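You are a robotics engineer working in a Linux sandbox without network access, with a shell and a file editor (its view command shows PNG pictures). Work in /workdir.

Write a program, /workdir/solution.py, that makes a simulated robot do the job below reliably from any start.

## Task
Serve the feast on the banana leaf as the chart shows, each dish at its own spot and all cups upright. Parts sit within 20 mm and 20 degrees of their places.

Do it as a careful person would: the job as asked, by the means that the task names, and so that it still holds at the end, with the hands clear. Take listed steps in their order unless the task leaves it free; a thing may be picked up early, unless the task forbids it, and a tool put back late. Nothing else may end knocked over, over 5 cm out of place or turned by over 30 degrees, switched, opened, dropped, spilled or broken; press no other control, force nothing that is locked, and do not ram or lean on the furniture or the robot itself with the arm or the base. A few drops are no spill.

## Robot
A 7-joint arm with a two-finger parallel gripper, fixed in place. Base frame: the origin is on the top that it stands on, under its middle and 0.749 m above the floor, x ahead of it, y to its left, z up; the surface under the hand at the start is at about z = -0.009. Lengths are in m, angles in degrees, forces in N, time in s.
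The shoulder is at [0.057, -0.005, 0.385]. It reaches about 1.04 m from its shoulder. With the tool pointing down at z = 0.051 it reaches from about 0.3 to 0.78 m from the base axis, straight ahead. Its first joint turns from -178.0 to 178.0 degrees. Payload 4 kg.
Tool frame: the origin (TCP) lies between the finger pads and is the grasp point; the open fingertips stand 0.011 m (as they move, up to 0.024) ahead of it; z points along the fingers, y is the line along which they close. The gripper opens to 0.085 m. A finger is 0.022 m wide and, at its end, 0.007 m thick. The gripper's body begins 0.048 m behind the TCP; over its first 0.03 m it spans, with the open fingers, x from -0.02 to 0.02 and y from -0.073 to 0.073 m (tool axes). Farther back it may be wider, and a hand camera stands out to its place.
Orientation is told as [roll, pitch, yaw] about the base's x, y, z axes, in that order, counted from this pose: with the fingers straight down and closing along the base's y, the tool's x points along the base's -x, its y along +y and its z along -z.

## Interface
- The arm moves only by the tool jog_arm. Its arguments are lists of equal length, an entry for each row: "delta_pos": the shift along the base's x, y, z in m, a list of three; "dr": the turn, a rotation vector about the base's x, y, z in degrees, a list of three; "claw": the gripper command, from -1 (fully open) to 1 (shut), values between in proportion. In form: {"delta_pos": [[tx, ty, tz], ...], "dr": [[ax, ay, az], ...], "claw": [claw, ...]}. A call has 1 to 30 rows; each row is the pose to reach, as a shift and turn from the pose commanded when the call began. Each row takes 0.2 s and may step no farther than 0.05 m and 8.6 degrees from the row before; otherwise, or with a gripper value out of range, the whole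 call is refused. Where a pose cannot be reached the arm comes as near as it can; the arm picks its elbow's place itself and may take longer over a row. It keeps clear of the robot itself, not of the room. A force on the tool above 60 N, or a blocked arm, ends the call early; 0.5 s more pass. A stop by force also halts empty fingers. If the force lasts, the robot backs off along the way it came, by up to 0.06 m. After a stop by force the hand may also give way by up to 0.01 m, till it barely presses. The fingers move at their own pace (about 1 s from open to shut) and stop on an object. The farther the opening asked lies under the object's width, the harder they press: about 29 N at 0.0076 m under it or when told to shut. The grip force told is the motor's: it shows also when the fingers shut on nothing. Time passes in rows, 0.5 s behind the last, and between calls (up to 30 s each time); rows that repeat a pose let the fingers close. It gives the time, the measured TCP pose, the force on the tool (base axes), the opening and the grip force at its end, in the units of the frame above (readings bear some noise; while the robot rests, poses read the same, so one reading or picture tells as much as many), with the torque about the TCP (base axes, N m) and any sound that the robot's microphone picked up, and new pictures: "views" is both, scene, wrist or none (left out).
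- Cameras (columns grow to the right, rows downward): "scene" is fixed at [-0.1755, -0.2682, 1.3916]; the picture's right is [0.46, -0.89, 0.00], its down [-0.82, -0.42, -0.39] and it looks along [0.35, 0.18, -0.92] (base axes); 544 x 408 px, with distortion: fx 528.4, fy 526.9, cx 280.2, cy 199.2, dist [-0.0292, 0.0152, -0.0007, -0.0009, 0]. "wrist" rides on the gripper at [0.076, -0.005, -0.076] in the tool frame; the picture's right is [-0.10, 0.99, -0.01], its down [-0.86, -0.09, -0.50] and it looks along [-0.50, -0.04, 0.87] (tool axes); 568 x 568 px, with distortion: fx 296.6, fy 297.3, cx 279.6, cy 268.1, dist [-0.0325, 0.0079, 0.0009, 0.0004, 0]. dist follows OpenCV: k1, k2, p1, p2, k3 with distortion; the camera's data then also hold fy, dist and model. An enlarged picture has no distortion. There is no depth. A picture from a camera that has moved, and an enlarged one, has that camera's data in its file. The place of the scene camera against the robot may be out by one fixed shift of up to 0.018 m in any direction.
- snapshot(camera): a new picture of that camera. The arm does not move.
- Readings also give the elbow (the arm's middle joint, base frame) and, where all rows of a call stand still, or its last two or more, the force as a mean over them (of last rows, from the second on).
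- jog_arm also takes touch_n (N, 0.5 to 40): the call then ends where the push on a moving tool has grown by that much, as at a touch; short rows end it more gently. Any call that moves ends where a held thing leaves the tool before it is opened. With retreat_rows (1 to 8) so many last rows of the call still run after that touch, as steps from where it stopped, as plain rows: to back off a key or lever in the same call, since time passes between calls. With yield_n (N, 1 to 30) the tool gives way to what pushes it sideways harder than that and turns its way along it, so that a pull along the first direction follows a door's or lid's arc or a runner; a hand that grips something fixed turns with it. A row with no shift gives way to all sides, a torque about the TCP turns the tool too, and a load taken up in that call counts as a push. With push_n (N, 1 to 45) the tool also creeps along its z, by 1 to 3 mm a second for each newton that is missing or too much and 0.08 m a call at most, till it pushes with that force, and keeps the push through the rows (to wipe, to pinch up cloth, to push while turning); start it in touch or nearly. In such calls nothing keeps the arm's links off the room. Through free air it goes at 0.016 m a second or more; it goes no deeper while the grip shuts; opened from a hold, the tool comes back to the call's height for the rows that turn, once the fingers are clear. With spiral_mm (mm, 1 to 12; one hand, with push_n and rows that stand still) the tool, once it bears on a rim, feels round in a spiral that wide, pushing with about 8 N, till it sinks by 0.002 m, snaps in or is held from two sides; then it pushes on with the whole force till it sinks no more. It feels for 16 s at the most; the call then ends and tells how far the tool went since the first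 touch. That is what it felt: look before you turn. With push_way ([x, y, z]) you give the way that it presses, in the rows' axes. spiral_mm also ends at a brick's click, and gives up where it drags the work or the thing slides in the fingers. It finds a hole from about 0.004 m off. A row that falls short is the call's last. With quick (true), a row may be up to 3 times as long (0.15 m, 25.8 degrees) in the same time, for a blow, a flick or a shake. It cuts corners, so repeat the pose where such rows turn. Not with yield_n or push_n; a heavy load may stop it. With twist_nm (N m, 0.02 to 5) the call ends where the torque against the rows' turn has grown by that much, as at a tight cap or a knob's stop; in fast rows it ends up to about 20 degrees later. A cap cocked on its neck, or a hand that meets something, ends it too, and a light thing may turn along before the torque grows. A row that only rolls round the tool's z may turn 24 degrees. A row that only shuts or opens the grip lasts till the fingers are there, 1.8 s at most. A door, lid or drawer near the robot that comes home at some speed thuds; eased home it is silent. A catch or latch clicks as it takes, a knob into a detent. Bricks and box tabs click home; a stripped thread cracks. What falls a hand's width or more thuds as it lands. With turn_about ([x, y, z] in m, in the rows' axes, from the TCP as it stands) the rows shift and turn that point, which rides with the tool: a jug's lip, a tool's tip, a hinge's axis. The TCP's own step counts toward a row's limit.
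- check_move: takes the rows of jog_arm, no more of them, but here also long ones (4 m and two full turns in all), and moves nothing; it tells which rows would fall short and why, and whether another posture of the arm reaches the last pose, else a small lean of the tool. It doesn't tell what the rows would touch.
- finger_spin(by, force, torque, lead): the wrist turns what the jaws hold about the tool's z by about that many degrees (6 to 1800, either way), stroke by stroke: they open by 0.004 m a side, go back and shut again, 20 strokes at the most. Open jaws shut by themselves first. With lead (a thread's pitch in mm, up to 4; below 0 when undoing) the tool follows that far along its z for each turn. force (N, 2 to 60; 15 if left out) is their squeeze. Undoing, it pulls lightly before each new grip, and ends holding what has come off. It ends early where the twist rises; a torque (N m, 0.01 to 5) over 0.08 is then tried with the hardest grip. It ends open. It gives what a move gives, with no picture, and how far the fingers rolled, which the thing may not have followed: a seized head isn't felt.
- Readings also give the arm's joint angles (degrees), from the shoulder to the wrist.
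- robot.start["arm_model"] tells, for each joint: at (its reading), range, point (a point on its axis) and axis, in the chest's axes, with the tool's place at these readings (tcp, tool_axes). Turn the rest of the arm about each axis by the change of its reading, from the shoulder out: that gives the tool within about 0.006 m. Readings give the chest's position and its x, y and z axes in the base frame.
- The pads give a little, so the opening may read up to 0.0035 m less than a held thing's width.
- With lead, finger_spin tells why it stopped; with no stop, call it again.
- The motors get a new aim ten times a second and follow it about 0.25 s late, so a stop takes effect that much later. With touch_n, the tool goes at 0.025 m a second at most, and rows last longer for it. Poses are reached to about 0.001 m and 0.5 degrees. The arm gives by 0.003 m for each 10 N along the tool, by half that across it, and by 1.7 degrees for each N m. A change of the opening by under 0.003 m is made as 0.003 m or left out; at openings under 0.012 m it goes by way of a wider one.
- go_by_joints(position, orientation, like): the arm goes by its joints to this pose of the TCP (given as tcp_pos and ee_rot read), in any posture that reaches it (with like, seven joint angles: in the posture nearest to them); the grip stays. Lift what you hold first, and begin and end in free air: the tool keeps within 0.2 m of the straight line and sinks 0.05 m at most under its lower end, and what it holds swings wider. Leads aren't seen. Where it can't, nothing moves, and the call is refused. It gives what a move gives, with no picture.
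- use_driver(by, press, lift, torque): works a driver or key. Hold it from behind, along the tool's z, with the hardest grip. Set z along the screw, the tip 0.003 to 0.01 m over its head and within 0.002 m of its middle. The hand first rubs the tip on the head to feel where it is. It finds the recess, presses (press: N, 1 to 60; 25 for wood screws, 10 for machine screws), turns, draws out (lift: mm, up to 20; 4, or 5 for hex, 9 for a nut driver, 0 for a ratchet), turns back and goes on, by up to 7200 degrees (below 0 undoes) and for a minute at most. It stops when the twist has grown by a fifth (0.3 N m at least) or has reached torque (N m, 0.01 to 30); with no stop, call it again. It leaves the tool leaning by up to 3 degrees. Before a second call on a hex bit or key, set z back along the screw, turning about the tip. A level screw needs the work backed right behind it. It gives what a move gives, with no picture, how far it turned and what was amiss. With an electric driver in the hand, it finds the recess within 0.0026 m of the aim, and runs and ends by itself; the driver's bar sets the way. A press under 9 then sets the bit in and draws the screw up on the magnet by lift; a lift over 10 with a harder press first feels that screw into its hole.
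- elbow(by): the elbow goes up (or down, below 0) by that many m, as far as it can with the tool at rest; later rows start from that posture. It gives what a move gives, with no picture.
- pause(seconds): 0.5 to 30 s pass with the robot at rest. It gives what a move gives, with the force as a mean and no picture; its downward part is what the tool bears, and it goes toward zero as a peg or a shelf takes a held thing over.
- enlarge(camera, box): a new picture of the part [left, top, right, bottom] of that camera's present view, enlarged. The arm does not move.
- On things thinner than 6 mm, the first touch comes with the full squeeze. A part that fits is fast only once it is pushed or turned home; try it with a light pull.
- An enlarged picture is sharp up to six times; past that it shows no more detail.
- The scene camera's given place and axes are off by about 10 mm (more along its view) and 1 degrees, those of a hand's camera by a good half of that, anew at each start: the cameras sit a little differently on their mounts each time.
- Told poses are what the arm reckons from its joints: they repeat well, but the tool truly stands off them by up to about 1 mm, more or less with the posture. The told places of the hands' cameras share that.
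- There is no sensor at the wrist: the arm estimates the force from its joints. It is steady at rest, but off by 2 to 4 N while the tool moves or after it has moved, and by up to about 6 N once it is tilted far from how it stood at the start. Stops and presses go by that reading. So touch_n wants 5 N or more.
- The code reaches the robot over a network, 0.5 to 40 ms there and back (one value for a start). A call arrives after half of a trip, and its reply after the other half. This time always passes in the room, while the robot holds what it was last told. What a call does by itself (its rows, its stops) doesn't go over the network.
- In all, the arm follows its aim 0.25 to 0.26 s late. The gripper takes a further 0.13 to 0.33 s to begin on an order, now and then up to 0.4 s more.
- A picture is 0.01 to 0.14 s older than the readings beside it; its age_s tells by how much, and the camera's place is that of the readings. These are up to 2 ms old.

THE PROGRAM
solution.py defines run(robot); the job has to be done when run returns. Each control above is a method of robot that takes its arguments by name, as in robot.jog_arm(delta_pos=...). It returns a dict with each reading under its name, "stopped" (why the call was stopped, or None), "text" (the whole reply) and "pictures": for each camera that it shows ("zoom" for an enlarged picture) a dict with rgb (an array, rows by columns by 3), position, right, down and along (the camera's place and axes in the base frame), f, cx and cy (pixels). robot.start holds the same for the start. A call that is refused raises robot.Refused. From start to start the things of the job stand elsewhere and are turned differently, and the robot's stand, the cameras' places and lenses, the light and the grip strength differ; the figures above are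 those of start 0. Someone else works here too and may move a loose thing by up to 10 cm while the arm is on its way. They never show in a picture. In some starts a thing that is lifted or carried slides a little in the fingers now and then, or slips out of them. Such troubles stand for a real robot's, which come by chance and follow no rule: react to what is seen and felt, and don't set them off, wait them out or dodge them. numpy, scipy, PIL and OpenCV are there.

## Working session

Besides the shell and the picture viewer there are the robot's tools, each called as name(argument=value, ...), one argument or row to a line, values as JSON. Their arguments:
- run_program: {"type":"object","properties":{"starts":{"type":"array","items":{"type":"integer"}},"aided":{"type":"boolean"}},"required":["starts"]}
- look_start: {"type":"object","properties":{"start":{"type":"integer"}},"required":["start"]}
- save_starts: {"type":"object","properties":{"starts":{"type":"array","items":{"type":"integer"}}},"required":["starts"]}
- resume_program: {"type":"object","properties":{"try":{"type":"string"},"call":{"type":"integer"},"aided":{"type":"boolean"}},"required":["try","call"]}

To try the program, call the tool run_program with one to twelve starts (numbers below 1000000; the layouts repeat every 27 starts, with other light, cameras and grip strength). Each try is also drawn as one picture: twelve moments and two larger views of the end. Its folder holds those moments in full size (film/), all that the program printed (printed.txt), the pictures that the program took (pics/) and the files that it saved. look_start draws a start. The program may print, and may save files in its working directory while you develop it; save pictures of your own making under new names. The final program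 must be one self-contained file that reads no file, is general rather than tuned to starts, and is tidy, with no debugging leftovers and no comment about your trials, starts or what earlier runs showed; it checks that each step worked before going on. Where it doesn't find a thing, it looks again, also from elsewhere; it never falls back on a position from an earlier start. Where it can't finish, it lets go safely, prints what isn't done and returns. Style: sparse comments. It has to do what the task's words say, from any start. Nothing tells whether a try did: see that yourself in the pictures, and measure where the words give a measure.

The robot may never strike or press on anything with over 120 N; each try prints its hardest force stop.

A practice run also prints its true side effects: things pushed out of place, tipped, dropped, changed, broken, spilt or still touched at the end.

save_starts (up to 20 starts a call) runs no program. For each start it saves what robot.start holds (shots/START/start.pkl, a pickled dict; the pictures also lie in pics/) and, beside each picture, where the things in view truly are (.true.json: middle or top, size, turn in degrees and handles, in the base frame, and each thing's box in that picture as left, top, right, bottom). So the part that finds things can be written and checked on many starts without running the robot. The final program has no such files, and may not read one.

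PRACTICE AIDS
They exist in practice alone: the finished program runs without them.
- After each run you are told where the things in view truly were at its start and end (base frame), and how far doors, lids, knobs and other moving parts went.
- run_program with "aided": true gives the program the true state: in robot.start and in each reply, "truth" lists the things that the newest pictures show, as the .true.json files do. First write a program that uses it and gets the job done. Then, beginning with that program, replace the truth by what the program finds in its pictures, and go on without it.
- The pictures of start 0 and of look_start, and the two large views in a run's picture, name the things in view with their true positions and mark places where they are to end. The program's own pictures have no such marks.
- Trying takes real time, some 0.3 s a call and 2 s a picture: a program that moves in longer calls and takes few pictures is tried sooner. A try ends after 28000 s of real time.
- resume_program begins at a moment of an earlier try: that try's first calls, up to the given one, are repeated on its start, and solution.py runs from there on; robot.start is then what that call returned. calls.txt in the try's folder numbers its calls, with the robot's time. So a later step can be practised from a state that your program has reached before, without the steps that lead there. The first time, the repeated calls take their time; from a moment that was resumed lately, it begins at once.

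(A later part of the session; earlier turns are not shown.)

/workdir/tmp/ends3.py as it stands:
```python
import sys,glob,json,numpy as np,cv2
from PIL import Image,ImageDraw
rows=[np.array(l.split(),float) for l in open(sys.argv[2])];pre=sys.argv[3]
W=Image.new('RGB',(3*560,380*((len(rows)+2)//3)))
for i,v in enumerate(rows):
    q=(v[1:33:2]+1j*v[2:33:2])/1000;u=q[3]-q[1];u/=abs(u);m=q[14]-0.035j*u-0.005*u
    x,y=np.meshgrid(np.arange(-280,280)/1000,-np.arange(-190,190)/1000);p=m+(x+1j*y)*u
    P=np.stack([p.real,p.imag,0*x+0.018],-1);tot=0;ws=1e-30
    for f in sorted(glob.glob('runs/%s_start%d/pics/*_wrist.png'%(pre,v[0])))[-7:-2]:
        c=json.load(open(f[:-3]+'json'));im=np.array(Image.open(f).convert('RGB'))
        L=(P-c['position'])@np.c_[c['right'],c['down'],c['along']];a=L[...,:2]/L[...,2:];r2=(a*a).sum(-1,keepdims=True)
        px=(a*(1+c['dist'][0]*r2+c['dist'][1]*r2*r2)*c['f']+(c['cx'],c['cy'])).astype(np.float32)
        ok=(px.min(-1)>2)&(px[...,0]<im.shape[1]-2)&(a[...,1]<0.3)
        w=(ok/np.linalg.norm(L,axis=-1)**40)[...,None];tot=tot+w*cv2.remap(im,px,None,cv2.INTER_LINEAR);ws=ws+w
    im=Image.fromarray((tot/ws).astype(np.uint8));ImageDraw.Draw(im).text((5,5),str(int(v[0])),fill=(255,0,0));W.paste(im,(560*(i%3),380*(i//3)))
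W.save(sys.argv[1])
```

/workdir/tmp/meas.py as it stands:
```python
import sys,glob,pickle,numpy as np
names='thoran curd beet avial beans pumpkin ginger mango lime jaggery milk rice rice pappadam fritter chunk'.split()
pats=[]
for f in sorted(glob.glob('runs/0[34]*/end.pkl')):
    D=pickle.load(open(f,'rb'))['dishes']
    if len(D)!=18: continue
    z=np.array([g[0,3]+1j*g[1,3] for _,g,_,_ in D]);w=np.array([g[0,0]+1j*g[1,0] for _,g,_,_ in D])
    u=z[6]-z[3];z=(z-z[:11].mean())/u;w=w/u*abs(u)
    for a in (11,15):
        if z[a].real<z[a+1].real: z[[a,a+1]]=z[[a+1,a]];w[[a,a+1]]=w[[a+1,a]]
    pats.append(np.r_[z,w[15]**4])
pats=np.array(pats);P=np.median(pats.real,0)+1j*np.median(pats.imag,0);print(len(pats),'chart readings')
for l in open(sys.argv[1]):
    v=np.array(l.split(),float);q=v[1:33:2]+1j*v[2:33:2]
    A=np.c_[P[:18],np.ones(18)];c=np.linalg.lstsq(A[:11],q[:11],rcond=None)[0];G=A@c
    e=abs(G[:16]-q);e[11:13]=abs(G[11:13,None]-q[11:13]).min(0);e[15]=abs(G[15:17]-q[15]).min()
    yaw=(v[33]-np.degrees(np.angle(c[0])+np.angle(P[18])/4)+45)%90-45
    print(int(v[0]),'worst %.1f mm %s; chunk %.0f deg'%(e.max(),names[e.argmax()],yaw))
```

run_program(
  starts=[864,865,866,867,868,869,870,874],
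)

```text
start 864: the program ran to its end; ended at 920 s after 434 calls; force stops 0; side effects: none; picture: runs/061_start864/film.png
truly, at the start (base frame, m): thoran cup middle [0.361, -0.402, 0.018], turned -25.0 degrees; curd relish cup middle [0.334, 0.279, 0.018], turned 165.0 degrees; beetroot relish cup middle [0.418, 0.195, 0.018], turned 64.0 degrees; avial cup middle [0.307, 0.215, 0.018], turned 159.0 degrees; fried bean cup middle [0.261, -0.225, 0.02], turned 45.0 degrees; pumpkin curry cup middle [0.561, -0.325, 0.018], turned 74.0 degrees; ginger pickle cup middle [0.446, -0.408, 0.015], turned 33.0 degrees; mango pickle cup middle [0.335, -0.301, 0.015], turned -33.0 degrees; lime pickle cup middle [0.194, 0.327, 0.015], turned 23.0 degrees; jaggery payasam tumbler middle [0.482, 0.395, 0.031], turned -11.0 degrees; milk payasam tumbler middle [0.473, -0.502, 0.031], turned -56.0 degrees; red rice mound middle [0.359, 0.076, 0.023], turned 17.0 degrees; red rice mound middle [0.459, 0.268, 0.021], turned 72.0 degrees; small pappadam middle [0.237, -0.491, 0.012], turned 124.0 degrees; rice fritter middle [0.455, 0.081, 0.019], turned 75.0 degrees; jaggery banana chunk middle [0.357, 0.137, 0.014], turned -22.0 degrees
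truly, at the end (base frame, m): thoran cup middle [0.46, -0.163, 0.02], turned 3.0 degrees; curd relish cup middle [0.453, -0.03, 0.02], turned 120.0 degrees; beetroot relish cup middle [0.456, -0.096, 0.02], turned -23.0 degrees; avial cup middle [0.464, -0.23, 0.02], turned 87.0 degrees; fried bean cup middle [0.393, -0.166, 0.02], turned 65.0 degrees; pumpkin curry cup middle [0.397, -0.232, 0.02], turned 72.0 degrees; ginger pickle cup middle [0.428, 0.087, 0.017], turned 91.0 degrees; mango pickle cup middle [0.449, 0.031, 0.017], turned 15.0 degrees; lime pickle cup middle [0.394, 0.029, 0.017], turned -40.0 degrees; jaggery payasam tumbler middle [0.287, -0.239, 0.033], turned -96.0 degrees; milk payasam tumbler middle [0.284, -0.173, 0.033], turned -46.0 degrees; red rice mound middle [0.3, -0.026, 0.023], turned -8.0 degrees; red rice mound middle [0.303, -0.097, 0.023], turned 123.0 degrees; small pappadam middle [0.278, 0.045, 0.014], turned -158.0 degrees; rice fritter middle [0.383, -0.066, 0.019], turned 45.0 degrees; jaggery banana chunk middle [0.383, 0.125, 0.014], turned 2.0 degrees
The rice slipped out on the way; looking for it again.
The feast is served.

start 865: the program ran to its end; ended at 1094 s after 437 calls; force stops 0; side effects: none; picture: runs/061_start865/film.png
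truly, at the start (base frame, m): thoran cup middle [0.257, -0.3, 0.023], turned 129.0 degrees; curd relish cup middle [0.415, 0.243, 0.025], turned -131.0 degrees; beetroot relish cup middle [0.565, -0.195, 0.023], turned -19.0 degrees; avial cup middle [0.302, 0.307, 0.023], turned -33.0 degrees; fried bean cup middle [0.497, 0.426, 0.023], turned -77.0 degrees; pumpkin curry cup middle [0.465, -0.345, 0.023], turned 126.0 degrees; ginger pickle cup middle [0.256, 0.418, 0.02], turned 33.0 degrees; mango pickle cup middle [0.323, -0.147, 0.022], turned -59.0 degrees; lime pickle cup middle [0.365, -0.331, 0.02], turned 141.0 degrees; jaggery payasam tumbler middle [0.341, 0.39, 0.036], turned 66.0 degrees; milk payasam tumbler middle [0.11, -0.172, 0.02], turned -85.0 degrees; red rice mound middle [0.206, 0.302, 0.026], turned -76.0 degrees; red rice mound middle [0.383, 0.137, 0.028], turned -15.0 degrees; small pappadam middle [0.248, -0.217, 0.018], turned -140.0 degrees; rice fritter middle [0.334, 0.235, 0.024], turned -35.0 degrees; jaggery banana chunk middle [0.452, 0.519, 0.006], turned 38.0 degrees
truly, at the end (base frame, m): thoran cup middle [0.455, -0.058, 0.025], turned 117.0 degrees; curd relish cup middle [0.448, 0.069, 0.025], turned -157.0 degrees; beetroot relish cup middle [0.453, 0.007, 0.025], turned -47.0 degrees; avial cup middle [0.455, -0.121, 0.025], turned -86.0 degrees; fried bean cup middle [0.389, -0.058, 0.025], turned -134.0 degrees; pumpkin curry cup middle [0.391, -0.124, 0.025], turned 140.0 degrees; ginger pickle cup middle [0.428, 0.184, 0.022], turned -5.0 degrees; mango pickle cup middle [0.449, 0.131, 0.022], turned -13.0 degrees; lime pickle cup middle [0.393, 0.13, 0.022], turned -156.0 degrees; jaggery payasam tumbler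 middle [0.284, -0.126, 0.037], turned -12.0 degrees; milk payasam tumbler middle [0.283, -0.061, 0.037], turned -27.0 degrees; red rice mound middle [0.305, 0.012, 0.028], turned -143.0 degrees; red rice mound middle [0.304, 0.079, 0.028], turned -15.0 degrees; small pappadam middle [0.284, 0.148, 0.02], turned -53.0 degrees; rice fritter middle [0.382, 0.038, 0.024], turned -64.0 degrees; jaggery banana chunk middle [0.387, 0.222, 0.019], turned 2.0 degrees
The milk payasam slipped out at the lift; looking for it again.
The feast is served.

start 866: the program ran to its end; ended at 950 s after 410 calls; force stops 0; side effects: none; picture: runs/061_start866/film.png
truly, at the start (base frame, m): thoran cup middle [0.521, -0.171, 0.017], turned 115.0 degrees; curd relish cup middle [0.303, 0.339, 0.019], turned -13.0 degrees; beetroot relish cup middle [0.522, 0.1, 0.019], turned -87.0 degrees; avial cup middle [0.054, 0.313, 0.017], turned -25.0 degrees; fried bean cup middle [0.36, -0.154, 0.017], turned 161.0 degrees; pumpkin curry cup middle [0.7, 0.038, 0.017], turned 59.0 degrees; ginger pickle cup middle [-0.056, 0.324, 0.015], turned 18.0 degrees; mango pickle cup middle [0.585, -0.072, 0.015], turned 110.0 degrees; lime pickle cup middle [-0.005, 0.36, 0.015], turned 61.0 degrees; jaggery payasam tumbler middle [0.182, 0.406, 0.03], turned 5.0 degrees; milk payasam tumbler middle [0.423, 0.065, 0.031], turned 156.0 degrees; red rice mound middle [0.169, 0.472, 0.021], turned 43.0 degrees; red rice mound middle [0.326, 0.209, 0.023], turned -132.0 degrees; small pappadam middle [0.141, 0.343, 0.012], turned -18.0 degrees; rice fritter middle [0.433, -0.033, 0.017], turned -165.0 degrees; jaggery banana chunk middle [0.112, 0.429, 0.012], turned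 -171.0 degrees
truly, at the end (base frame, m): thoran cup middle [0.478, 0.141, 0.019], turned 158.0 degrees; curd relish cup middle [0.399, 0.238, 0.019], turned -33.0 degrees; beetroot relish cup middle [0.438, 0.19, 0.019], turned -77.0 degrees; avial cup middle [0.516, 0.092, 0.019], turned -110.0 degrees; fried bean cup middle [0.427, 0.101, 0.019], turned -162.0 degrees; pumpkin curry cup middle [0.467, 0.053, 0.019], turned 60.0 degrees; ginger pickle cup middle [0.31, 0.315, 0.016], turned -49.0 degrees; mango pickle cup middle [0.363, 0.283, 0.016], turned 163.0 degrees; lime pickle cup middle [0.321, 0.25, 0.016], turned 8.0 degrees; jaggery payasam tumbler middle [0.387, -0.012, 0.031], turned -67.0 degrees; milk payasam tumbler middle [0.347, 0.036, 0.031], turned 146.0 degrees; red rice mound middle [0.321, 0.103, 0.023], turned 32.0 degrees; red rice mound middle [0.279, 0.157, 0.023], turned -130.0 degrees; small pappadam middle [0.224, 0.196, 0.014], turned -96.0 degrees; rice fritter middle [0.363, 0.173, 0.018], turned -129.0 degrees; jaggery banana chunk middle [0.261, 0.314, 0.014], turned 129.0 degrees
The feast is served.

start 867: the program ran to its end; ended at 884 s after 407 calls; force stops 0; side effects: none; picture: runs/061_start867/film.png
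truly, at the start (base frame, m): thoran cup middle [0.306, 0.251, 0.023], turned 100.0 degrees; curd relish cup middle [0.182, -0.232, 0.023], turned 128.0 degrees; beetroot relish cup middle [0.385, 0.182, 0.023], turned -103.0 degrees; avial cup middle [0.455, -0.489, 0.023], turned 154.0 degrees; fried bean cup middle [0.542, -0.312, 0.023], turned 17.0 degrees; pumpkin curry cup middle [0.384, 0.259, 0.023], turned 102.0 degrees; ginger pickle cup middle [0.202, 0.233, 0.02], turned -171.0 degrees; mango pickle cup middle [0.329, -0.246, 0.022], turned 52.0 degrees; lime pickle cup middle [0.29, 0.343, 0.02], turned 85.0 degrees; jaggery payasam tumbler middle [0.438, 0.046, 0.038], turned -137.0 degrees; milk payasam tumbler middle [0.331, -0.502, 0.036], turned -153.0 degrees; red rice mound middle [0.446, 0.33, 0.027], turned -47.0 degrees; red rice mound middle [0.3, 0.183, 0.027], turned -173.0 degrees; small pappadam middle [0.314, -0.4, 0.017], turned 35.0 degrees; rice fritter middle [0.418, -0.389, 0.022], turned 123.0 degrees; jaggery banana chunk middle [0.443, 0.244, 0.017], turned -153.0 degrees
truly, at the end (base frame, m): thoran cup middle [0.456, -0.187, 0.025], turned 83.0 degrees; curd relish cup middle [0.449, -0.05, 0.025], turned -77.0 degrees; beetroot relish cup middle [0.452, -0.118, 0.025], turned -101.0 degrees; avial cup middle [0.459, -0.255, 0.025], turned 179.0 degrees; fried bean cup middle [0.388, -0.19, 0.025], turned -56.0 degrees; pumpkin curry cup middle [0.39, -0.257, 0.025], turned 65.0 degrees; ginger pickle cup middle [0.423, 0.071, 0.022], turned 135.0 degrees; mango pickle cup middle [0.446, 0.013, 0.022], turned 72.0 degrees; lime pickle cup middle [0.387, 0.013, 0.022], turned 28.0 degrees; jaggery payasam tumbler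 middle [0.276, -0.263, 0.038], turned 168.0 degrees; milk payasam tumbler middle [0.272, -0.195, 0.038], turned -135.0 degrees; red rice mound middle [0.296, -0.115, 0.029], turned -113.0 degrees; red rice mound middle [0.292, -0.044, 0.029], turned 132.0 degrees; small pappadam middle [0.269, 0.029, 0.019], turned 46.0 degrees; rice fritter middle [0.376, -0.087, 0.024], turned 152.0 degrees; jaggery banana chunk middle [0.379, 0.111, 0.019], turned -87.0 degrees
The feast is served.

start 868: the program ran to its end; ended at 870 s after 395 calls; force stops 0; side effects: none; picture: runs/061_start868/film.png
truly, at the start (base frame, m): thoran cup middle [0.189, 0.482, 0.022], turned 174.0 degrees; curd relish cup middle [0.357, -0.064, 0.022], turned -45.0 degrees; beetroot relish cup middle [0.048, 0.484, 0.022], turned 137.0 degrees; avial cup middle [0.28, -0.017, 0.022], turned -164.0 degrees; fried bean cup middle [0.517, -0.081, 0.022], turned -20.0 degrees; pumpkin curry cup middle [0.103, 0.406, 0.022], turned -171.0 degrees; ginger pickle cup middle [0.46, -0.007, 0.02], turned -162.0 degrees; mango pickle cup middle [0.593, 0.021, 0.02], turned -123.0 degrees; lime pickle cup middle [0.031, 0.389, 0.02], turned -23.0 degrees; jaggery payasam tumbler middle [0.14, 0.299, 0.036], turned -146.0 degrees; milk payasam tumbler middle [0.513, -0.214, 0.035], turned 57.0 degrees; red rice mound middle [0.241, 0.149, 0.028], turned 141.0 degrees; red rice mound middle [0.057, 0.326, 0.026], turned -143.0 degrees; small pappadam middle [0.618, 0.145, 0.017], turned -114.0 degrees; rice fritter middle [-0.054, 0.336, 0.021], turned 55.0 degrees; jaggery banana chunk middle [0.194, 0.328, 0.019], turned -144.0 degrees
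truly, at the end (base frame, m): thoran cup middle [0.422, 0.193, 0.024], turned 159.0 degrees; curd relish cup middle [0.326, 0.269, 0.024], turned 17.0 degrees; beetroot relish cup middle [0.374, 0.231, 0.024], turned 98.0 degrees; avial cup middle [0.473, 0.155, 0.024], turned -77.0 degrees; fried bean cup middle [0.385, 0.142, 0.024], turned 17.0 degrees; pumpkin curry cup middle [0.433, 0.105, 0.024], turned 125.0 degrees; ginger pickle cup middle [0.226, 0.323, 0.021], turned -105.0 degrees; mango pickle cup middle [0.28, 0.306, 0.021], turned -71.0 degrees; lime pickle cup middle [0.247, 0.262, 0.021], turned -88.0 degrees; jaggery payasam tumbler middle [0.369, 0.024, 0.036], turned 141.0 degrees; milk payasam tumbler middle [0.321, 0.061, 0.036], turned 89.0 degrees; red rice mound middle [0.279, 0.123, 0.028], turned 136.0 degrees; red rice mound middle [0.229, 0.164, 0.028], turned 167.0 degrees; small pappadam middle [0.165, 0.192, 0.019], turned -79.0 degrees; rice fritter middle [0.307, 0.198, 0.023], turned 15.0 degrees; jaggery banana chunk middle [0.173, 0.315, 0.019], turned -127.0 degrees
The feast is served.

start 869: the program ran to its end; ended at 964 s after 453 calls; force stops 0; side effects: none; picture: runs/061_start869/film.png
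truly, at the start (base frame, m): thoran cup middle [0.123, 0.365, 0.023], turned -103.0 degrees; curd relish cup middle [0.241, 0.421, 0.023], turned -167.0 degrees; beetroot relish cup middle [0.277, -0.077, 0.021], turned -34.0 degrees; avial cup middle [0.153, 0.56, 0.021], turned 1.0 degrees; fried bean cup middle [0.037, 0.458, 0.021], turned 80.0 degrees; pumpkin curry cup middle [0.57, 0.148, 0.021], turned 4.0 degrees; ginger pickle cup middle [-0.042, 0.373, 0.018], turned -119.0 degrees; mango pickle cup middle [0.364, 0.03, 0.02], turned 0.0 degrees; lime pickle cup middle [0.592, -0.02, 0.018], turned 117.0 degrees; jaggery payasam tumbler middle [0.218, 0.318, 0.037], turned 15.0 degrees; milk payasam tumbler middle [0.433, 0.13, 0.037], turned 77.0 degrees; red rice mound middle [0.08, 0.522, 0.025], turned -176.0 degrees; red rice mound middle [0.476, -0.08, 0.025], turned -152.0 degrees; small pappadam middle [0.439, -0.203, 0.016], turned -157.0 degrees; rice fritter middle [-0.084, 0.398, 0.02], turned 60.0 degrees; jaggery banana chunk middle [0.007, 0.538, 0.015], turned 161.0 degrees
truly, at the end (base frame, m): thoran cup middle [0.416, 0.201, 0.023], turned -123.0 degrees; curd relish cup middle [0.332, 0.31, 0.023], turned 169.0 degrees; beetroot relish cup middle [0.374, 0.255, 0.023], turned 110.0 degrees; avial cup middle [0.458, 0.147, 0.023], turned -61.0 degrees; fried bean cup middle [0.36, 0.159, 0.023], turned 16.0 degrees; pumpkin curry cup middle [0.404, 0.103, 0.023], turned -33.0 degrees; ginger pickle cup middle [0.239, 0.391, 0.02], turned -142.0 degrees; mango pickle cup middle [0.291, 0.36, 0.02], turned 56.0 degrees; lime pickle cup middle [0.242, 0.323, 0.02], turned 145.0 degrees; jaggery payasam tumbler middle [0.313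, 0.032, 0.037], turned -43.0 degrees; milk payasam tumbler middle [0.27, 0.087, 0.037], turned 86.0 degrees; red rice mound middle [0.198, 0.221, 0.027], turned 154.0 degrees; red rice mound middle [0.243, 0.166, 0.027], turned -100.0 degrees; small pappadam middle [0.136, 0.27, 0.018], turned -61.0 degrees; rice fritter middle [0.293, 0.238, 0.022], turned 24.0 degrees; jaggery banana chunk middle [0.179, 0.398, 0.017], turned 129.0 degrees
The thoran slipped out on the way; looking for it again.
The ginger slipped out on the way; looking for it again.
The feast is served.

start 870: the program ran to its end; ended at 936 s after 425 calls; force stops 0; side effects: none; picture: runs/061_start870/film.png
truly, at the start (base frame, m): thoran cup middle [0.425, 0.088, 0.02], turned 123.0 degrees; curd relish cup middle [0.614, 0.121, 0.019], turned -109.0 degrees; beetroot relish cup middle [0.254, -0.461, 0.019], turned -124.0 degrees; avial cup middle [0.57, 0.016, 0.019], turned -138.0 degrees; fried bean cup middle [0.072, -0.338, 0.019], turned 62.0 degrees; pumpkin curry cup middle [0.048, -0.175, 0.019], turned 118.0 degrees; ginger pickle cup middle [0.509, 0.114, 0.016], turned -69.0 degrees; mango pickle cup middle [0.155, -0.222, 0.018], turned -119.0 degrees; lime pickle cup middle [0.472, 0.263, 0.016], turned 123.0 degrees; jaggery payasam tumbler middle [0.619, 0.184, 0.031], turned -146.0 degrees; milk payasam tumbler middle [0.276, -0.306, 0.033], turned 57.0 degrees; red rice mound middle [0.344, -0.041, 0.024], turned -45.0 degrees; red rice mound middle [0.425, -0.076, 0.024], turned -22.0 degrees; small pappadam middle [0.076, -0.466, 0.013], turned -129.0 degrees; rice fritter middle [0.173, -0.395, 0.018], turned 110.0 degrees; jaggery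 banana chunk middle [0.681, 0.121, 0.013], turned 81.0 degrees
truly, at the end (base frame, m): thoran cup middle [0.335, -0.248, 0.021], turned 65.0 degrees; curd relish cup middle [0.415, -0.148, 0.021], turned -135.0 degrees; beetroot relish cup middle [0.375, -0.199, 0.021], turned -89.0 degrees; avial cup middle [0.291, -0.297, 0.021], turned 174.0 degrees; fried bean cup middle [0.283, -0.208, 0.021], turned 106.0 degrees; pumpkin curry cup middle [0.241, -0.256, 0.021], turned 161.0 degrees; ginger pickle cup middle [0.474, -0.047, 0.018], turned -87.0 degrees; mango pickle cup middle [0.455, -0.103, 0.018], turned -71.0 degrees; lime pickle cup middle [0.41, -0.065, 0.018], turned 81.0 degrees; jaggery payasam tumbler middle [0.159, -0.189, 0.033], turned 132.0 degrees; milk payasam tumbler middle [0.2, -0.137, 0.033], turned 117.0 degrees; red rice mound middle [0.309, -0.045, 0.024], turned -48.0 degrees; red rice mound middle [0.266, -0.096, 0.024], turned -29.0 degrees; small pappadam middle [0.34, 0.022, 0.015], turned -33.0 degrees; rice fritter middle [0.342, -0.129, 0.02], turned -155.0 degrees; jaggery banana chunk middle [0.467, 0.01, 0.015], turned 50.0 degrees
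The curd slipped out at the lift; looking for it again.
The fritter slipped out at the lift; looking for it again.
The feast is served.

start 874: the program ran to its end; ended at 885 s after 397 calls; force stops 0; side effects: none; picture: runs/061_start874/film.png
truly, at the start (base frame, m): thoran cup middle [0.336, 0.298, 0.018], turned 5.0 degrees; curd relish cup middle [0.427, 0.294, 0.018], turned 175.0 degrees; beetroot relish cup middle [0.262, 0.345, 0.017], turned 33.0 degrees; avial cup middle [0.389, 0.43, 0.017], turned -90.0 degrees; fried bean cup middle [0.553, -0.213, 0.017], turned -37.0 degrees; pumpkin curry cup middle [0.199, -0.144, 0.017], turned -57.0 degrees; ginger pickle cup middle [0.465, -0.33, 0.014], turned 47.0 degrees; mango pickle cup middle [0.363, 0.476, 0.014], turned -164.0 degrees; lime pickle cup middle [0.257, 0.455, 0.014], turned 107.0 degrees; jaggery payasam tumbler middle [0.416, 0.48, 0.029], turned -45.0 degrees; milk payasam tumbler middle [0.266, -0.046, 0.03], turned 151.0 degrees; red rice mound middle [0.339, -0.269, 0.02], turned 165.0 degrees; red rice mound middle [0.534, 0.451, 0.02], turned -169.0 degrees; rice fritter middle [0.317, -0.175, 0.016], turned 159.0 degrees; jaggery banana chunk middle [0.499, 0.328, 0.011], turned -25.0 degrees; small banana middle [0.37, -0.186, 0.015], turned -155.0 degrees
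truly, at the end (base frame, m): thoran cup middle [0.452, -0.003, 0.018], turned -48.0 degrees; curd relish cup middle [0.456, 0.119, 0.018], turned 154.0 degrees; beetroot relish cup middle [0.454, 0.06, 0.018], turned -14.0 degrees; avial cup middle [0.451, -0.062, 0.018], turned 158.0 degrees; fried bean cup middle [0.391, -0.001, 0.018], turned -23.0 degrees; pumpkin curry cup middle [0.39, -0.063, 0.018], turned -24.0 degrees; ginger pickle cup middle [0.44, 0.229, 0.016], turned 115.0 degrees; mango pickle cup middle [0.456, 0.178, 0.016], turned 166.0 degrees; lime pickle cup middle [0.401, 0.177, 0.016], turned 62.0 degrees; jaggery payasam tumbler middle [0.289, -0.059, 0.03], turned -116.0 degrees; milk payasam tumbler middle [0.29, 0.0, 0.03], turned 158.0 degrees; red rice mound middle [0.314, 0.069, 0.022], turned -140.0 degrees; red rice mound middle [0.316, 0.134, 0.022], turned 179.0 degrees; small pappadam middle [0.3, 0.2, 0.013], turned -114.0 degrees; rice fritter middle [0.389, 0.091, 0.017], turned -156.0 degrees; jaggery banana chunk middle [0.399, 0.268, 0.013], turned -91.0 degrees
The feast is served.
```

```bash
cd /workdir && cmp solution.py tmp/final_060.py && echo same; cat > tmp/m61.txt <<'E'
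864 460 -163 453 -30 456 -96 464 -230 393 -166 397 -232 428 87 449 31 394 29 287 -239 284 -173 300 -26 303 -97 278 45 383 -66 383 125 2
865 455 -58 448 69 453 7 455 -121 389 -58 391 -124 428 184 449 131 393 130 284 -126 283 -61 305 12 304 79 284 148 382 38 387 222 2
866 478 141 399 238 438 190 516 92 427 101 467 53 310 315 363 283 321 250 387 -12 347 36 321 103 279 157 224 196 363 173 261 314 129
867 456 -187 449 -50 452 -118 459 -255 388 -190 390 -257 423 71 446 13 387 13 276 -263 272 -195 296 -115 292 -44 269 29 376 -87 379 111 -87
868 422 193 326 269 374 231 473 155 385 142 433 105 226 323 280 306 247 262 369 24 321 61 279 123 229 164 165 192 307 198 173 315 -127
869 416 201 332 310 374 255 458 147 360 159 404 103 239 391 291 360 242 323 313 32 270 87 198 221 243 166 136 270 293 238 179 398 129
870 335 -248 415 -148 375 -199 291 -297 283 -208 241 -256 474 -47 455 -103 410 -65 159 -189 200 -137 309 -45 266 -96 340 22 342 -129 467 10 50
874 452 -3 456 119 454 60 451 -62 391 -1 390 -63 440 229 456 178 401 177 289 -59 290 0 314 69 316 134 300 200 389 91 399 268 -91
E
python3 tmp/meas.py tmp/m61.txt && python3 tmp/ends3.py tmp/e3.png tmp/m61.txt 061; ls runs | tail -2
```

```text
same
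43 chart readings
864 worst 2.0 mm rice; chunk -1 deg
865 worst 2.9 mm curd; chunk 0 deg
866 worst 4.4 mm chunk; chunk -0 deg
867 worst 2.3 mm beans; chunk 0 deg
868 worst 1.3 mm thoran; chunk 1 deg
869 worst 2.5 mm fritter; chunk 1 deg
870 worst 2.1 mm beans; chunk -1 deg
874 worst 2.3 mm chunk; chunk -0 deg
061_start870
061_start874
```

View /workdir/tmp/e3.png

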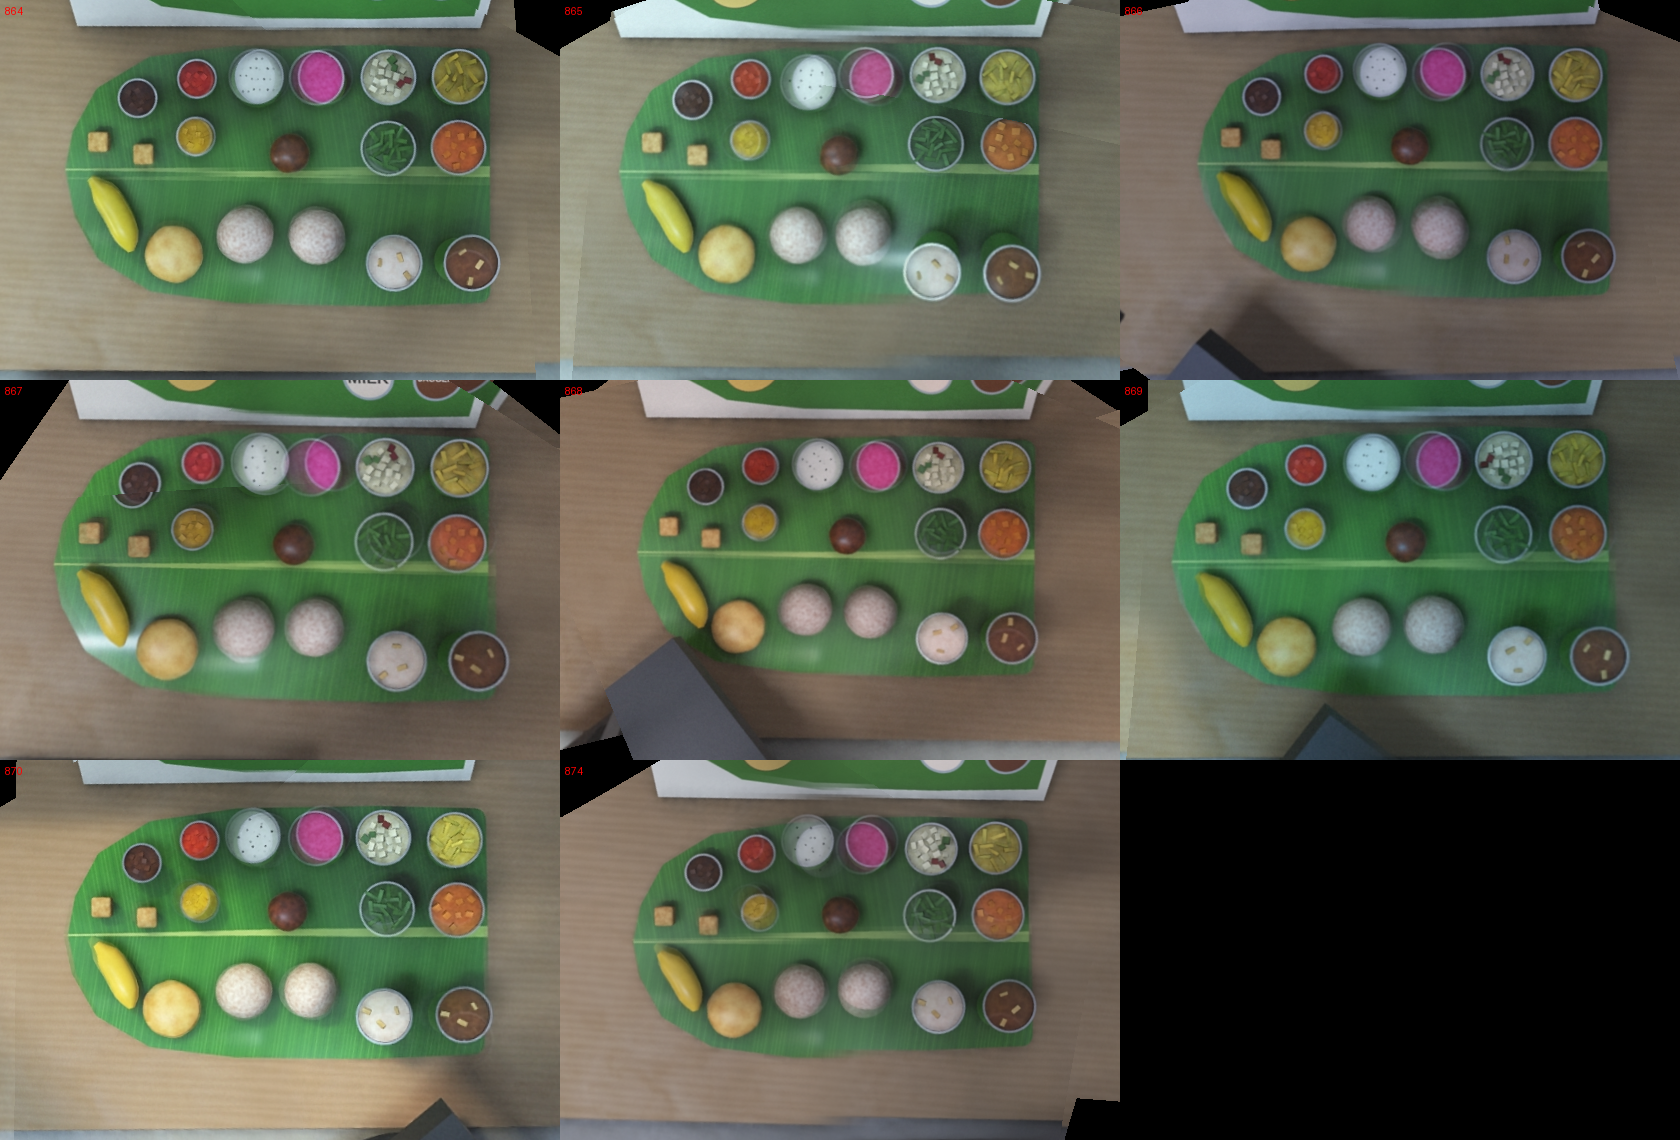

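run_program(
  starts=[876,877,878,879,880,881,883],
)

```text
start 876: the program ran to its end; ended at 984 s after 458 calls; force stops 0; side effects: none; picture: runs/062_start876/film.png
truly, at the start (base frame, m): thoran cup middle [0.186, 0.49, 0.025], turned -107.0 degrees; curd relish cup middle [0.668, 0.003, 0.025], turned -130.0 degrees; beetroot relish cup middle [0.551, -0.177, 0.025], turned 74.0 degrees; avial cup middle [0.128, 0.357, 0.025], turned 144.0 degrees; fried bean cup middle [0.421, -0.178, 0.025], turned -124.0 degrees; pumpkin curry cup middle [0.126, 0.271, 0.025], turned 43.0 degrees; ginger pickle cup middle [0.058, 0.294, 0.022], turned 64.0 degrees; mango pickle cup middle [0.453, -0.018, 0.024], turned -63.0 degrees; lime pickle cup middle [0.026, 0.404, 0.022], turned 97.0 degrees; jaggery payasam tumbler middle [0.263, 0.411, 0.037], turned -116.0 degrees; milk payasam tumbler middle [0.517, 0.093, 0.039], turned 73.0 degrees; red rice mound middle [0.344, 0.129, 0.03], turned -90.0 degrees; red rice mound middle [0.33, 0.244, 0.03], turned -154.0 degrees; small pappadam middle [0.306, -0.064, 0.02], turned -27.0 degrees; rice fritter middle [0.651, -0.075, 0.024], turned 104.0 degrees; jaggery banana chunk middle [0.162, 0.239, 0.019], turned 64.0 degrees
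truly, at the end (base frame, m): thoran cup middle [0.483, 0.124, 0.027], turned -160.0 degrees; curd relish cup middle [0.394, 0.211, 0.027], turned -97.0 degrees; beetroot relish cup middle [0.44, 0.167, 0.027], turned 118.0 degrees; avial cup middle [0.528, 0.081, 0.027], turned 79.0 degrees; fried bean cup middle [0.438, 0.078, 0.027], turned -93.0 degrees; pumpkin curry cup middle [0.484, 0.036, 0.027], turned -29.0 degrees; ginger pickle cup middle [0.302, 0.276, 0.024], turned 14.0 degrees; mango pickle cup middle [0.353, 0.252, 0.024], turned -21.0 degrees; lime pickle cup middle [0.313, 0.211, 0.024], turned 36.0 degrees; jaggery payasam tumbler middle [0.411, -0.039, 0.039], turned -147.0 degrees; milk payasam tumbler middle [0.366, 0.004, 0.039], turned 63.0 degrees; red rice mound middle [0.334, 0.072, 0.03], turned -99.0 degrees; red rice mound middle [0.286, 0.116, 0.03], turned -163.0 degrees; small pappadam middle [0.225, 0.152, 0.021], turned 55.0 degrees; rice fritter middle [0.368, 0.141, 0.026], turned 134.0 degrees; jaggery banana chunk middle [0.246, 0.274, 0.021], turned 134.0 degrees
The avial slipped out on the way; looking for it again.
The pumpkin slipped out on the way; looking for it again.
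The pumpkin slipped out at the lift; looking for it again.
The chunk slipped out on the way; looking for it again.
The feast is served.

start 877: the program ran to its end; ended at 902 s after 407 calls; force stops 0; side effects: none; picture: runs/062_start877/film.png
truly, at the start (base frame, m): thoran cup middle [0.285, 0.352, 0.018], turned 27.0 degrees; curd relish cup middle [0.216, 0.194, 0.018], turned -137.0 degrees; beetroot relish cup middle [0.274, 0.128, 0.018], turned 172.0 degrees; avial cup middle [0.772, -0.059, 0.018], turned 63.0 degrees; fried bean cup middle [0.586, -0.36, 0.006], turned -31.0 degrees; pumpkin curry cup middle [0.328, 0.215, 0.018], turned -165.0 degrees; ginger pickle cup middle [0.806, -0.185, 0.015], turned -16.0 degrees; mango pickle cup middle [0.157, 0.094, 0.015], turned -140.0 degrees; lime pickle cup middle [0.635, -0.208, 0.015], turned 7.0 degrees; jaggery payasam tumbler middle [0.239, 0.255, 0.031], turned -169.0 degrees; milk payasam tumbler middle [0.856, -0.099, 0.031], turned -3.0 degrees; red rice mound middle [0.388, 0.074, 0.023], turned -3.0 degrees; red rice mound middle [0.736, -0.229, 0.021], turned -28.0 degrees; small pappadam middle [0.883, -0.234, 0.004], turned -31.0 degrees; rice fritter middle [0.416, 0.2, 0.018], turned -119.0 degrees; jaggery banana chunk middle [0.31, 0.297, 0.011], turned -12.0 degrees
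truly, at the end (base frame, m): thoran cup middle [0.643, 0.004, 0.02], turned -70.0 degrees; curd relish cup middle [0.54, 0.09, 0.02], turned -31.0 degrees; beetroot relish cup middle [0.59, 0.047, 0.02], turned -96.0 degrees; avial cup middle [0.694, -0.04, 0.02], turned 12.0 degrees; fried bean cup middle [0.597, -0.05, 0.02], turned 1.0 degrees; pumpkin curry cup middle [0.649, -0.091, 0.02], turned 152.0 degrees; ginger pickle cup middle [0.436, 0.152, 0.017], turned 64.0 degrees; mango pickle cup middle [0.493, 0.133, 0.017], turned 120.0 degrees; lime pickle cup middle [0.454, 0.087, 0.017], turned 36.0 degrees; jaggery payasam tumbler middle [0.576, -0.176, 0.033], turned 130.0 degrees; milk payasam tumbler middle [0.524, -0.132, 0.033], turned -14.0 degrees; red rice mound middle [0.43, -0.017, 0.023], turned -20.0 degrees; red rice mound middle [0.484, -0.064, 0.023], turned -15.0 degrees; small pappadam middle [0.364, 0.012, 0.014], turned -94.0 degrees; rice fritter middle [0.517, 0.011, 0.019], turned -143.0 degrees; jaggery banana chunk middle [0.378, 0.147, 0.013], turned -41.0 degrees
The jaggery payasam slipped out on the way; looking for it again.
The feast is served.

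start 878: the program ran to its end; ended at 869 s after 395 calls; force stops 0; side effects: none; picture: runs/062_start878/film.png
truly, at the start (base frame, m): thoran cup middle [0.022, 0.52, 0.019], turned -5.0 degrees; curd relish cup middle [0.423, -0.046, 0.019], turned 11.0 degrees; beetroot relish cup middle [0.004, 0.406, 0.019], turned -15.0 degrees; avial cup middle [0.224, 0.009, 0.019], turned 82.0 degrees; fried bean cup middle [-0.013, 0.587, 0.019], turned 59.0 degrees; pumpkin curry cup middle [0.549, 0.151, 0.019], turned -25.0 degrees; ginger pickle cup middle [-0.085, 0.464, 0.015], turned 110.0 degrees; mango pickle cup middle [-0.204, 0.392, 0.015], turned -3.0 degrees; lime pickle cup middle [0.366, 0.0, 0.015], turned -25.0 degrees; jaggery payasam tumbler middle [0.094, 0.569, 0.032], turned -2.0 degrees; milk payasam tumbler middle [0.464, -0.111, 0.032], turned 13.0 degrees; red rice mound middle [-0.077, 0.366, 0.022], turned 126.0 degrees; red rice mound middle [0.202, 0.341, 0.024], turned -120.0 degrees; small pappadam middle [0.334, 0.181, 0.015], turned 1.0 degrees; rice fritter middle [0.507, 0.042, 0.017], turned 139.0 degrees; jaggery banana chunk middle [-0.154, 0.34, 0.012], turned -119.0 degrees
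truly, at the end (base frame, m): thoran cup middle [0.358, 0.237, 0.021], turned -86.0 degrees; curd relish cup middle [0.261, 0.331, 0.021], turned 95.0 degrees; beetroot relish cup middle [0.307, 0.284, 0.021], turned -57.0 degrees; avial cup middle [0.407, 0.187, 0.021], turned 42.0 degrees; fried bean cup middle [0.31, 0.188, 0.021], turned 0.0 degrees; pumpkin curry cup middle [0.358, 0.14, 0.021], turned -27.0 degrees; ginger pickle cup middle [0.158, 0.403, 0.017], turned 45.0 degrees; mango pickle cup middle [0.215, 0.376, 0.017], turned -51.0 degrees; lime pickle cup middle [0.173, 0.333, 0.017], turned 48.0 degrees; jaggery payasam tumbler middle [0.279, 0.058, 0.034], turned -70.0 degrees; milk payasam tumbler middle [0.229, 0.105, 0.034], turned 88.0 degrees; red rice mound middle [0.142, 0.228, 0.024], turned 82.0 degrees; red rice mound middle [0.194, 0.178, 0.024], turned -97.0 degrees; small pappadam middle [0.077, 0.265, 0.015], turned 56.0 degrees; rice fritter middle [0.232, 0.255, 0.02], turned -178.0 degrees; jaggery banana chunk middle [0.098, 0.398, 0.014], turned -134.0 degrees
The feast is served.

start 879: the program ran to its end; ended at 1005 s after 449 calls; force stops 0; side effects: none; picture: runs/062_start879/film.png
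truly, at the start (base frame, m): thoran cup middle [0.158, 0.333, 0.021], turned 115.0 degrees; curd relish cup middle [0.474, -0.112, 0.019], turned -143.0 degrees; beetroot relish cup middle [0.456, 0.089, 0.021], turned -139.0 degrees; fried bean cup middle [0.381, -0.172, 0.019], turned -159.0 degrees; pumpkin curry cup middle [0.176, 0.427, 0.019], turned 109.0 degrees; ginger pickle cup middle [-0.069, 0.355, 0.016], turned -165.0 degrees; lime pickle cup middle [0.054, 0.316, 0.016], turned -101.0 degrees; jaggery payasam tumbler middle [0.155, 0.558, 0.031], turned 141.0 degrees; milk payasam tumbler middle [0.415, -0.235, 0.031], turned 107.0 degrees; red rice mound middle [0.268, 0.49, 0.022], turned 159.0 degrees; red rice mound middle [0.115, 0.624, 0.018], turned 63.0 degrees; small pappadam middle [0.075, 0.516, 0.014], turned -54.0 degrees; rice fritter middle [0.524, -0.056, 0.018], turned 126.0 degrees; jaggery banana chunk middle [0.0, 0.337, 0.013], turned 120.0 degrees; jaggery banana chunk middle [0.282, -0.128, 0.003], turned -60.0 degrees; small banana middle [0.495, 0.021, 0.017], turned 127.0 degrees
truly, at the end (base frame, m): thoran cup middle [0.428, 0.161, 0.021], turned 60.0 degrees; curd relish cup middle [0.352, 0.257, 0.021], turned -86.0 degrees; beetroot relish cup middle [0.39, 0.21, 0.021], turned -116.0 degrees; avial cup middle [0.467, 0.113, 0.021], turned -45.0 degrees; fried bean cup middle [0.378, 0.121, 0.021], turned -121.0 degrees; pumpkin curry cup middle [0.418, 0.074, 0.021], turned 53.0 degrees; ginger pickle cup middle [0.269, 0.332, 0.018], turned 133.0 degrees; mango pickle cup middle [0.316, 0.303, 0.018], turned -37.0 degrees; lime pickle cup middle [0.273, 0.268, 0.018], turned -110.0 degrees; jaggery payasam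 tumbler middle [0.337, 0.01, 0.033], turned 65.0 degrees; milk payasam tumbler middle [0.299, 0.059, 0.033], turned 160.0 degrees; red rice mound middle [0.274, 0.129, 0.024], turned 130.0 degrees; red rice mound middle [0.233, 0.179, 0.024], turned 95.0 degrees; small pappadam middle [0.179, 0.22, 0.016], turned -63.0 degrees; rice fritter middle [0.318, 0.192, 0.02], turned -168.0 degrees; jaggery banana chunk middle [0.215, 0.335, 0.015], turned 129.0 degrees
The ginger slipped out on the way; looking for it again.
The feast is served.

start 880: the program ran to its end; ended at 833 s after 376 calls; force stops 0; side effects: none; picture: runs/062_start880/film.png
truly, at the start (base frame, m): thoran cup middle [0.219, -0.314, 0.02], turned -77.0 degrees; curd relish cup middle [0.53, -0.327, 0.02], turned 118.0 degrees; beetroot relish cup middle [0.373, 0.262, 0.02], turned -172.0 degrees; avial cup middle [0.268, 0.183, 0.02], turned -88.0 degrees; fried bean cup middle [0.256, 0.277, 0.02], turned -97.0 degrees; pumpkin curry cup middle [0.351, 0.189, 0.02], turned 50.0 degrees; ginger pickle cup middle [0.326, -0.333, 0.018], turned 29.0 degrees; mango pickle cup middle [0.15, 0.227, 0.018], turned 75.0 degrees; lime pickle cup middle [0.106, 0.299, 0.018], turned -11.0 degrees; jaggery payasam tumbler middle [0.406, -0.514, 0.033], turned 69.0 degrees; milk payasam tumbler middle [0.189, 0.319, 0.033], turned -146.0 degrees; red rice mound middle [0.321, -0.475, 0.024], turned -33.0 degrees; red rice mound middle [0.45, 0.232, 0.024], turned 157.0 degrees; small pappadam middle [0.306, -0.25, 0.017], turned -46.0 degrees; rice fritter middle [0.436, -0.375, 0.019], turned -124.0 degrees; jaggery banana chunk middle [0.223, 0.158, 0.015], turned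 -165.0 degrees
truly, at the end (base frame, m): thoran cup middle [0.428, -0.169, 0.022], turned -37.0 degrees; curd relish cup middle [0.419, -0.045, 0.022], turned 138.0 degrees; beetroot relish cup middle [0.424, -0.107, 0.022], turned 136.0 degrees; avial cup middle [0.436, -0.232, 0.022], turned -162.0 degrees; fried bean cup middle [0.366, -0.174, 0.022], turned -169.0 degrees; pumpkin curry cup middle [0.372, -0.238, 0.022], turned -25.0 degrees; ginger pickle cup middle [0.391, 0.066, 0.019], turned 94.0 degrees; mango pickle cup middle [0.415, 0.014, 0.019], turned -13.0 degrees; lime pickle cup middle [0.359, 0.012, 0.019], turned -30.0 degrees; jaggery payasam tumbler middle [0.267, -0.247, 0.035], turned 78.0 degrees; milk payasam tumbler middle [0.262, -0.184, 0.035], turned 102.0 degrees; red rice mound middle [0.28, -0.111, 0.026], turned -34.0 degrees; red rice mound middle [0.275, -0.045, 0.026], turned 109.0 degrees; small pappadam middle [0.251, 0.022, 0.017], turned 13.0 degrees; rice fritter middle [0.354, -0.08, 0.021], turned -89.0 degrees; jaggery banana chunk middle [0.349, 0.101, 0.017], turned -175.0 degrees
The feast is served.

start 881: the program ran to its end; ended at 852 s after 396 calls; force stops 0; side effects: none; picture: runs/062_start881/film.png
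truly, at the start (base frame, m): thoran cup middle [0.384, 0.247, 0.024], turned 123.0 degrees; curd relish cup middle [0.457, 0.295, 0.024], turned 136.0 degrees; beetroot relish cup middle [0.347, 0.333, 0.024], turned -86.0 degrees; avial cup middle [0.269, -0.505, 0.018], turned -70.0 degrees; fried bean cup middle [0.129, -0.317, 0.018], turned -88.0 degrees; pumpkin curry cup middle [0.49, -0.358, 0.024], turned 159.0 degrees; ginger pickle cup middle [0.502, 0.226, 0.021], turned 74.0 degrees; mango pickle cup middle [0.34, -0.369, 0.021], turned 51.0 degrees; lime pickle cup middle [0.178, 0.321, 0.021], turned -2.0 degrees; jaggery payasam tumbler middle [0.395, 0.054, 0.039], turned -18.0 degrees; milk payasam tumbler middle [0.43, -0.509, 0.025], turned -56.0 degrees; red rice mound middle [0.353, 0.146, 0.029], turned -121.0 degrees; red rice mound middle [0.249, 0.203, 0.027], turned -54.0 degrees; small pappadam middle [0.235, -0.213, 0.02], turned 67.0 degrees; rice fritter middle [0.278, -0.324, 0.023], turned 52.0 degrees; jaggery banana chunk middle [0.277, 0.32, 0.018], turned -105.0 degrees
truly, at the end (base frame, m): thoran cup middle [0.438, -0.15, 0.026], turned 65.0 degrees; curd relish cup middle [0.438, -0.015, 0.026], turned 90.0 degrees; beetroot relish cup middle [0.439, -0.084, 0.026], turned -145.0 degrees; avial cup middle [0.439, -0.217, 0.026], turned -41.0 degrees; fried bean cup middle [0.37, -0.152, 0.026], turned -59.0 degrees; pumpkin curry cup middle [0.371, -0.217, 0.026], turned 161.0 degrees; ginger pickle cup middle [0.417, 0.103, 0.023], turned 58.0 degrees; mango pickle cup middle [0.438, 0.046, 0.023], turned 98.0 degrees; lime pickle cup middle [0.379, 0.046, 0.023], turned -68.0 degrees; jaggery payasam tumbler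 middle [0.26, -0.218, 0.039], turned -67.0 degrees; milk payasam tumbler middle [0.26, -0.151, 0.039], turned -105.0 degrees; red rice mound middle [0.283, -0.004, 0.029], turned -122.0 degrees; red rice mound middle [0.284, -0.074, 0.029], turned -115.0 degrees; small pappadam middle [0.266, 0.068, 0.02], turned 146.0 degrees; rice fritter middle [0.365, -0.05, 0.025], turned 93.0 degrees; jaggery banana chunk middle [0.374, 0.143, 0.02], turned -179.0 degrees
The feast is served.

start 883: the program ran to its end; ended at 848 s after 377 calls; force stops 0; side effects: none; picture: runs/062_start883/film.png
truly, at the start (base frame, m): thoran cup middle [0.421, 0.083, 0.021], turned -179.0 degrees; curd relish cup middle [0.532, 0.06, 0.02], turned 66.0 degrees; beetroot relish cup middle [0.288, -0.342, 0.022], turned 157.0 degrees; avial cup middle [0.065, -0.245, 0.02], turned 49.0 degrees; fried bean cup middle [0.042, -0.313, 0.02], turned -30.0 degrees; pumpkin curry cup middle [0.607, 0.103, 0.02], turned -50.0 degrees; ginger pickle cup middle [0.141, -0.356, 0.017], turned 21.0 degrees; mango pickle cup middle [0.192, -0.215, 0.019], turned -83.0 degrees; lime pickle cup middle [0.443, 0.286, 0.017], turned -9.0 degrees; jaggery payasam tumbler middle [0.52, -0.016, 0.034], turned -36.0 degrees; milk payasam tumbler middle [-0.024, -0.277, 0.033], turned 76.0 degrees; red rice mound middle [0.423, 0.23, 0.024], turned 176.0 degrees; red rice mound middle [0.498, 0.175, 0.024], turned 63.0 degrees; small pappadam middle [0.185, -0.489, 0.015], turned -172.0 degrees; rice fritter middle [0.716, 0.164, 0.008], turned 172.0 degrees; jaggery banana chunk middle [0.624, 0.157, 0.014], turned -50.0 degrees
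truly, at the end (base frame, m): thoran cup middle [0.332, -0.262, 0.022], turned 120.0 degrees; curd relish cup middle [0.415, -0.159, 0.022], turned 88.0 degrees; beetroot relish cup middle [0.373, -0.21, 0.022], turned -107.0 degrees; avial cup middle [0.291, -0.314, 0.022], turned 22.0 degrees; fried bean cup middle [0.28, -0.221, 0.022], turned 22.0 degrees; pumpkin curry cup middle [0.239, -0.272, 0.022], turned -124.0 degrees; ginger pickle cup middle [0.473, -0.057, 0.019], turned 56.0 degrees; mango pickle cup middle [0.453, -0.112, 0.019], turned -36.0 degrees; lime pickle cup middle [0.408, -0.077, 0.019], turned -92.0 degrees; jaggery payasam tumbler middle [0.154, -0.201, 0.035], turned -135.0 degrees; milk payasam tumbler middle [0.197, -0.153, 0.035], turned 130.0 degrees; red rice mound middle [0.262, -0.109, 0.026], turned 115.0 degrees; red rice mound middle [0.306, -0.056, 0.026], turned 34.0 degrees; small pappadam middle [0.336, 0.011, 0.017], turned -92.0 degrees; rice fritter middle [0.341, -0.141, 0.021], turned 102.0 degrees; jaggery banana chunk middle [0.466, 0.001, 0.016], turned 50.0 degrees
The feast is served.
```

```bash
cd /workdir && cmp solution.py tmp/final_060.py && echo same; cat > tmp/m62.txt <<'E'
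876 483 124 394 211 440 167 528 81 438 78 484 36 302 276 353 252 313 211 411 -39 366 4 334 72 286 116 225 152 368 141 246 274 134
877 643 4 540 90 590 47 694 -40 597 -50 649 -91 436 152 493 133 454 87 576 -176 524 -132 430 -17 484 -64 364 12 517 11 378 147 -41
878 358 237 261 331 307 284 407 187 310 188 358 140 158 403 215 376 173 333 279 58 229 105 142 228 194 178 77 265 232 255 98 398 -134
879 428 161 352 257 390 210 467 113 378 121 418 74 269 332 316 303 273 268 337 10 299 59 274 129 233 179 179 220 318 192 215 335 129
880 428 -169 419 -45 424 -107 436 -232 366 -174 372 -238 391 66 415 14 359 12 267 -247 262 -184 280 -111 275 -45 251 22 354 -80 349 101 -175
881 438 -150 438 -15 439 -84 439 -217 370 -152 371 -217 417 103 438 46 379 46 260 -218 260 -151 283 -4 284 -74 266 68 365 -50 374 143 -179
883 332 -262 415 -159 373 -210 291 -314 280 -221 239 -272 473 -57 453 -112 408 -77 154 -201 197 -153 262 -109 306 -56 336 11 341 -141 466 1 50
E
python3 tmp/meas.py tmp/m62.txt && python3 tmp/ends3.py tmp/e3.png tmp/m62.txt 062
echo "slips:" $(cat runs/06[012]_*/printed.txt | grep -c "slipped out") "in tries:" $(grep -l "slipped out" runs/06[012]_*/printed.txt | wc -l); cat runs/06[012]_*/printed.txt | grep -v "slipped out" | sort | uniq -c; for d in runs/06[012]_*; do cmp -s $d/solution.py solution.py || echo differs $d; done
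```

```text
same
43 chart readings
876 worst 2.0 mm lime; chunk -2 deg
877 worst 3.2 mm pappadam; chunk -0 deg
878 worst 2.3 mm pappadam; chunk 0 deg
879 worst 1.7 mm chunk; chunk 0 deg
880 worst 2.0 mm thoran; chunk 0 deg
881 worst 1.5 mm beans; chunk 1 deg
883 worst 3.1 mm fritter; chunk -1 deg
slips: 20 in tries: 11
     27 The feast is served.
```

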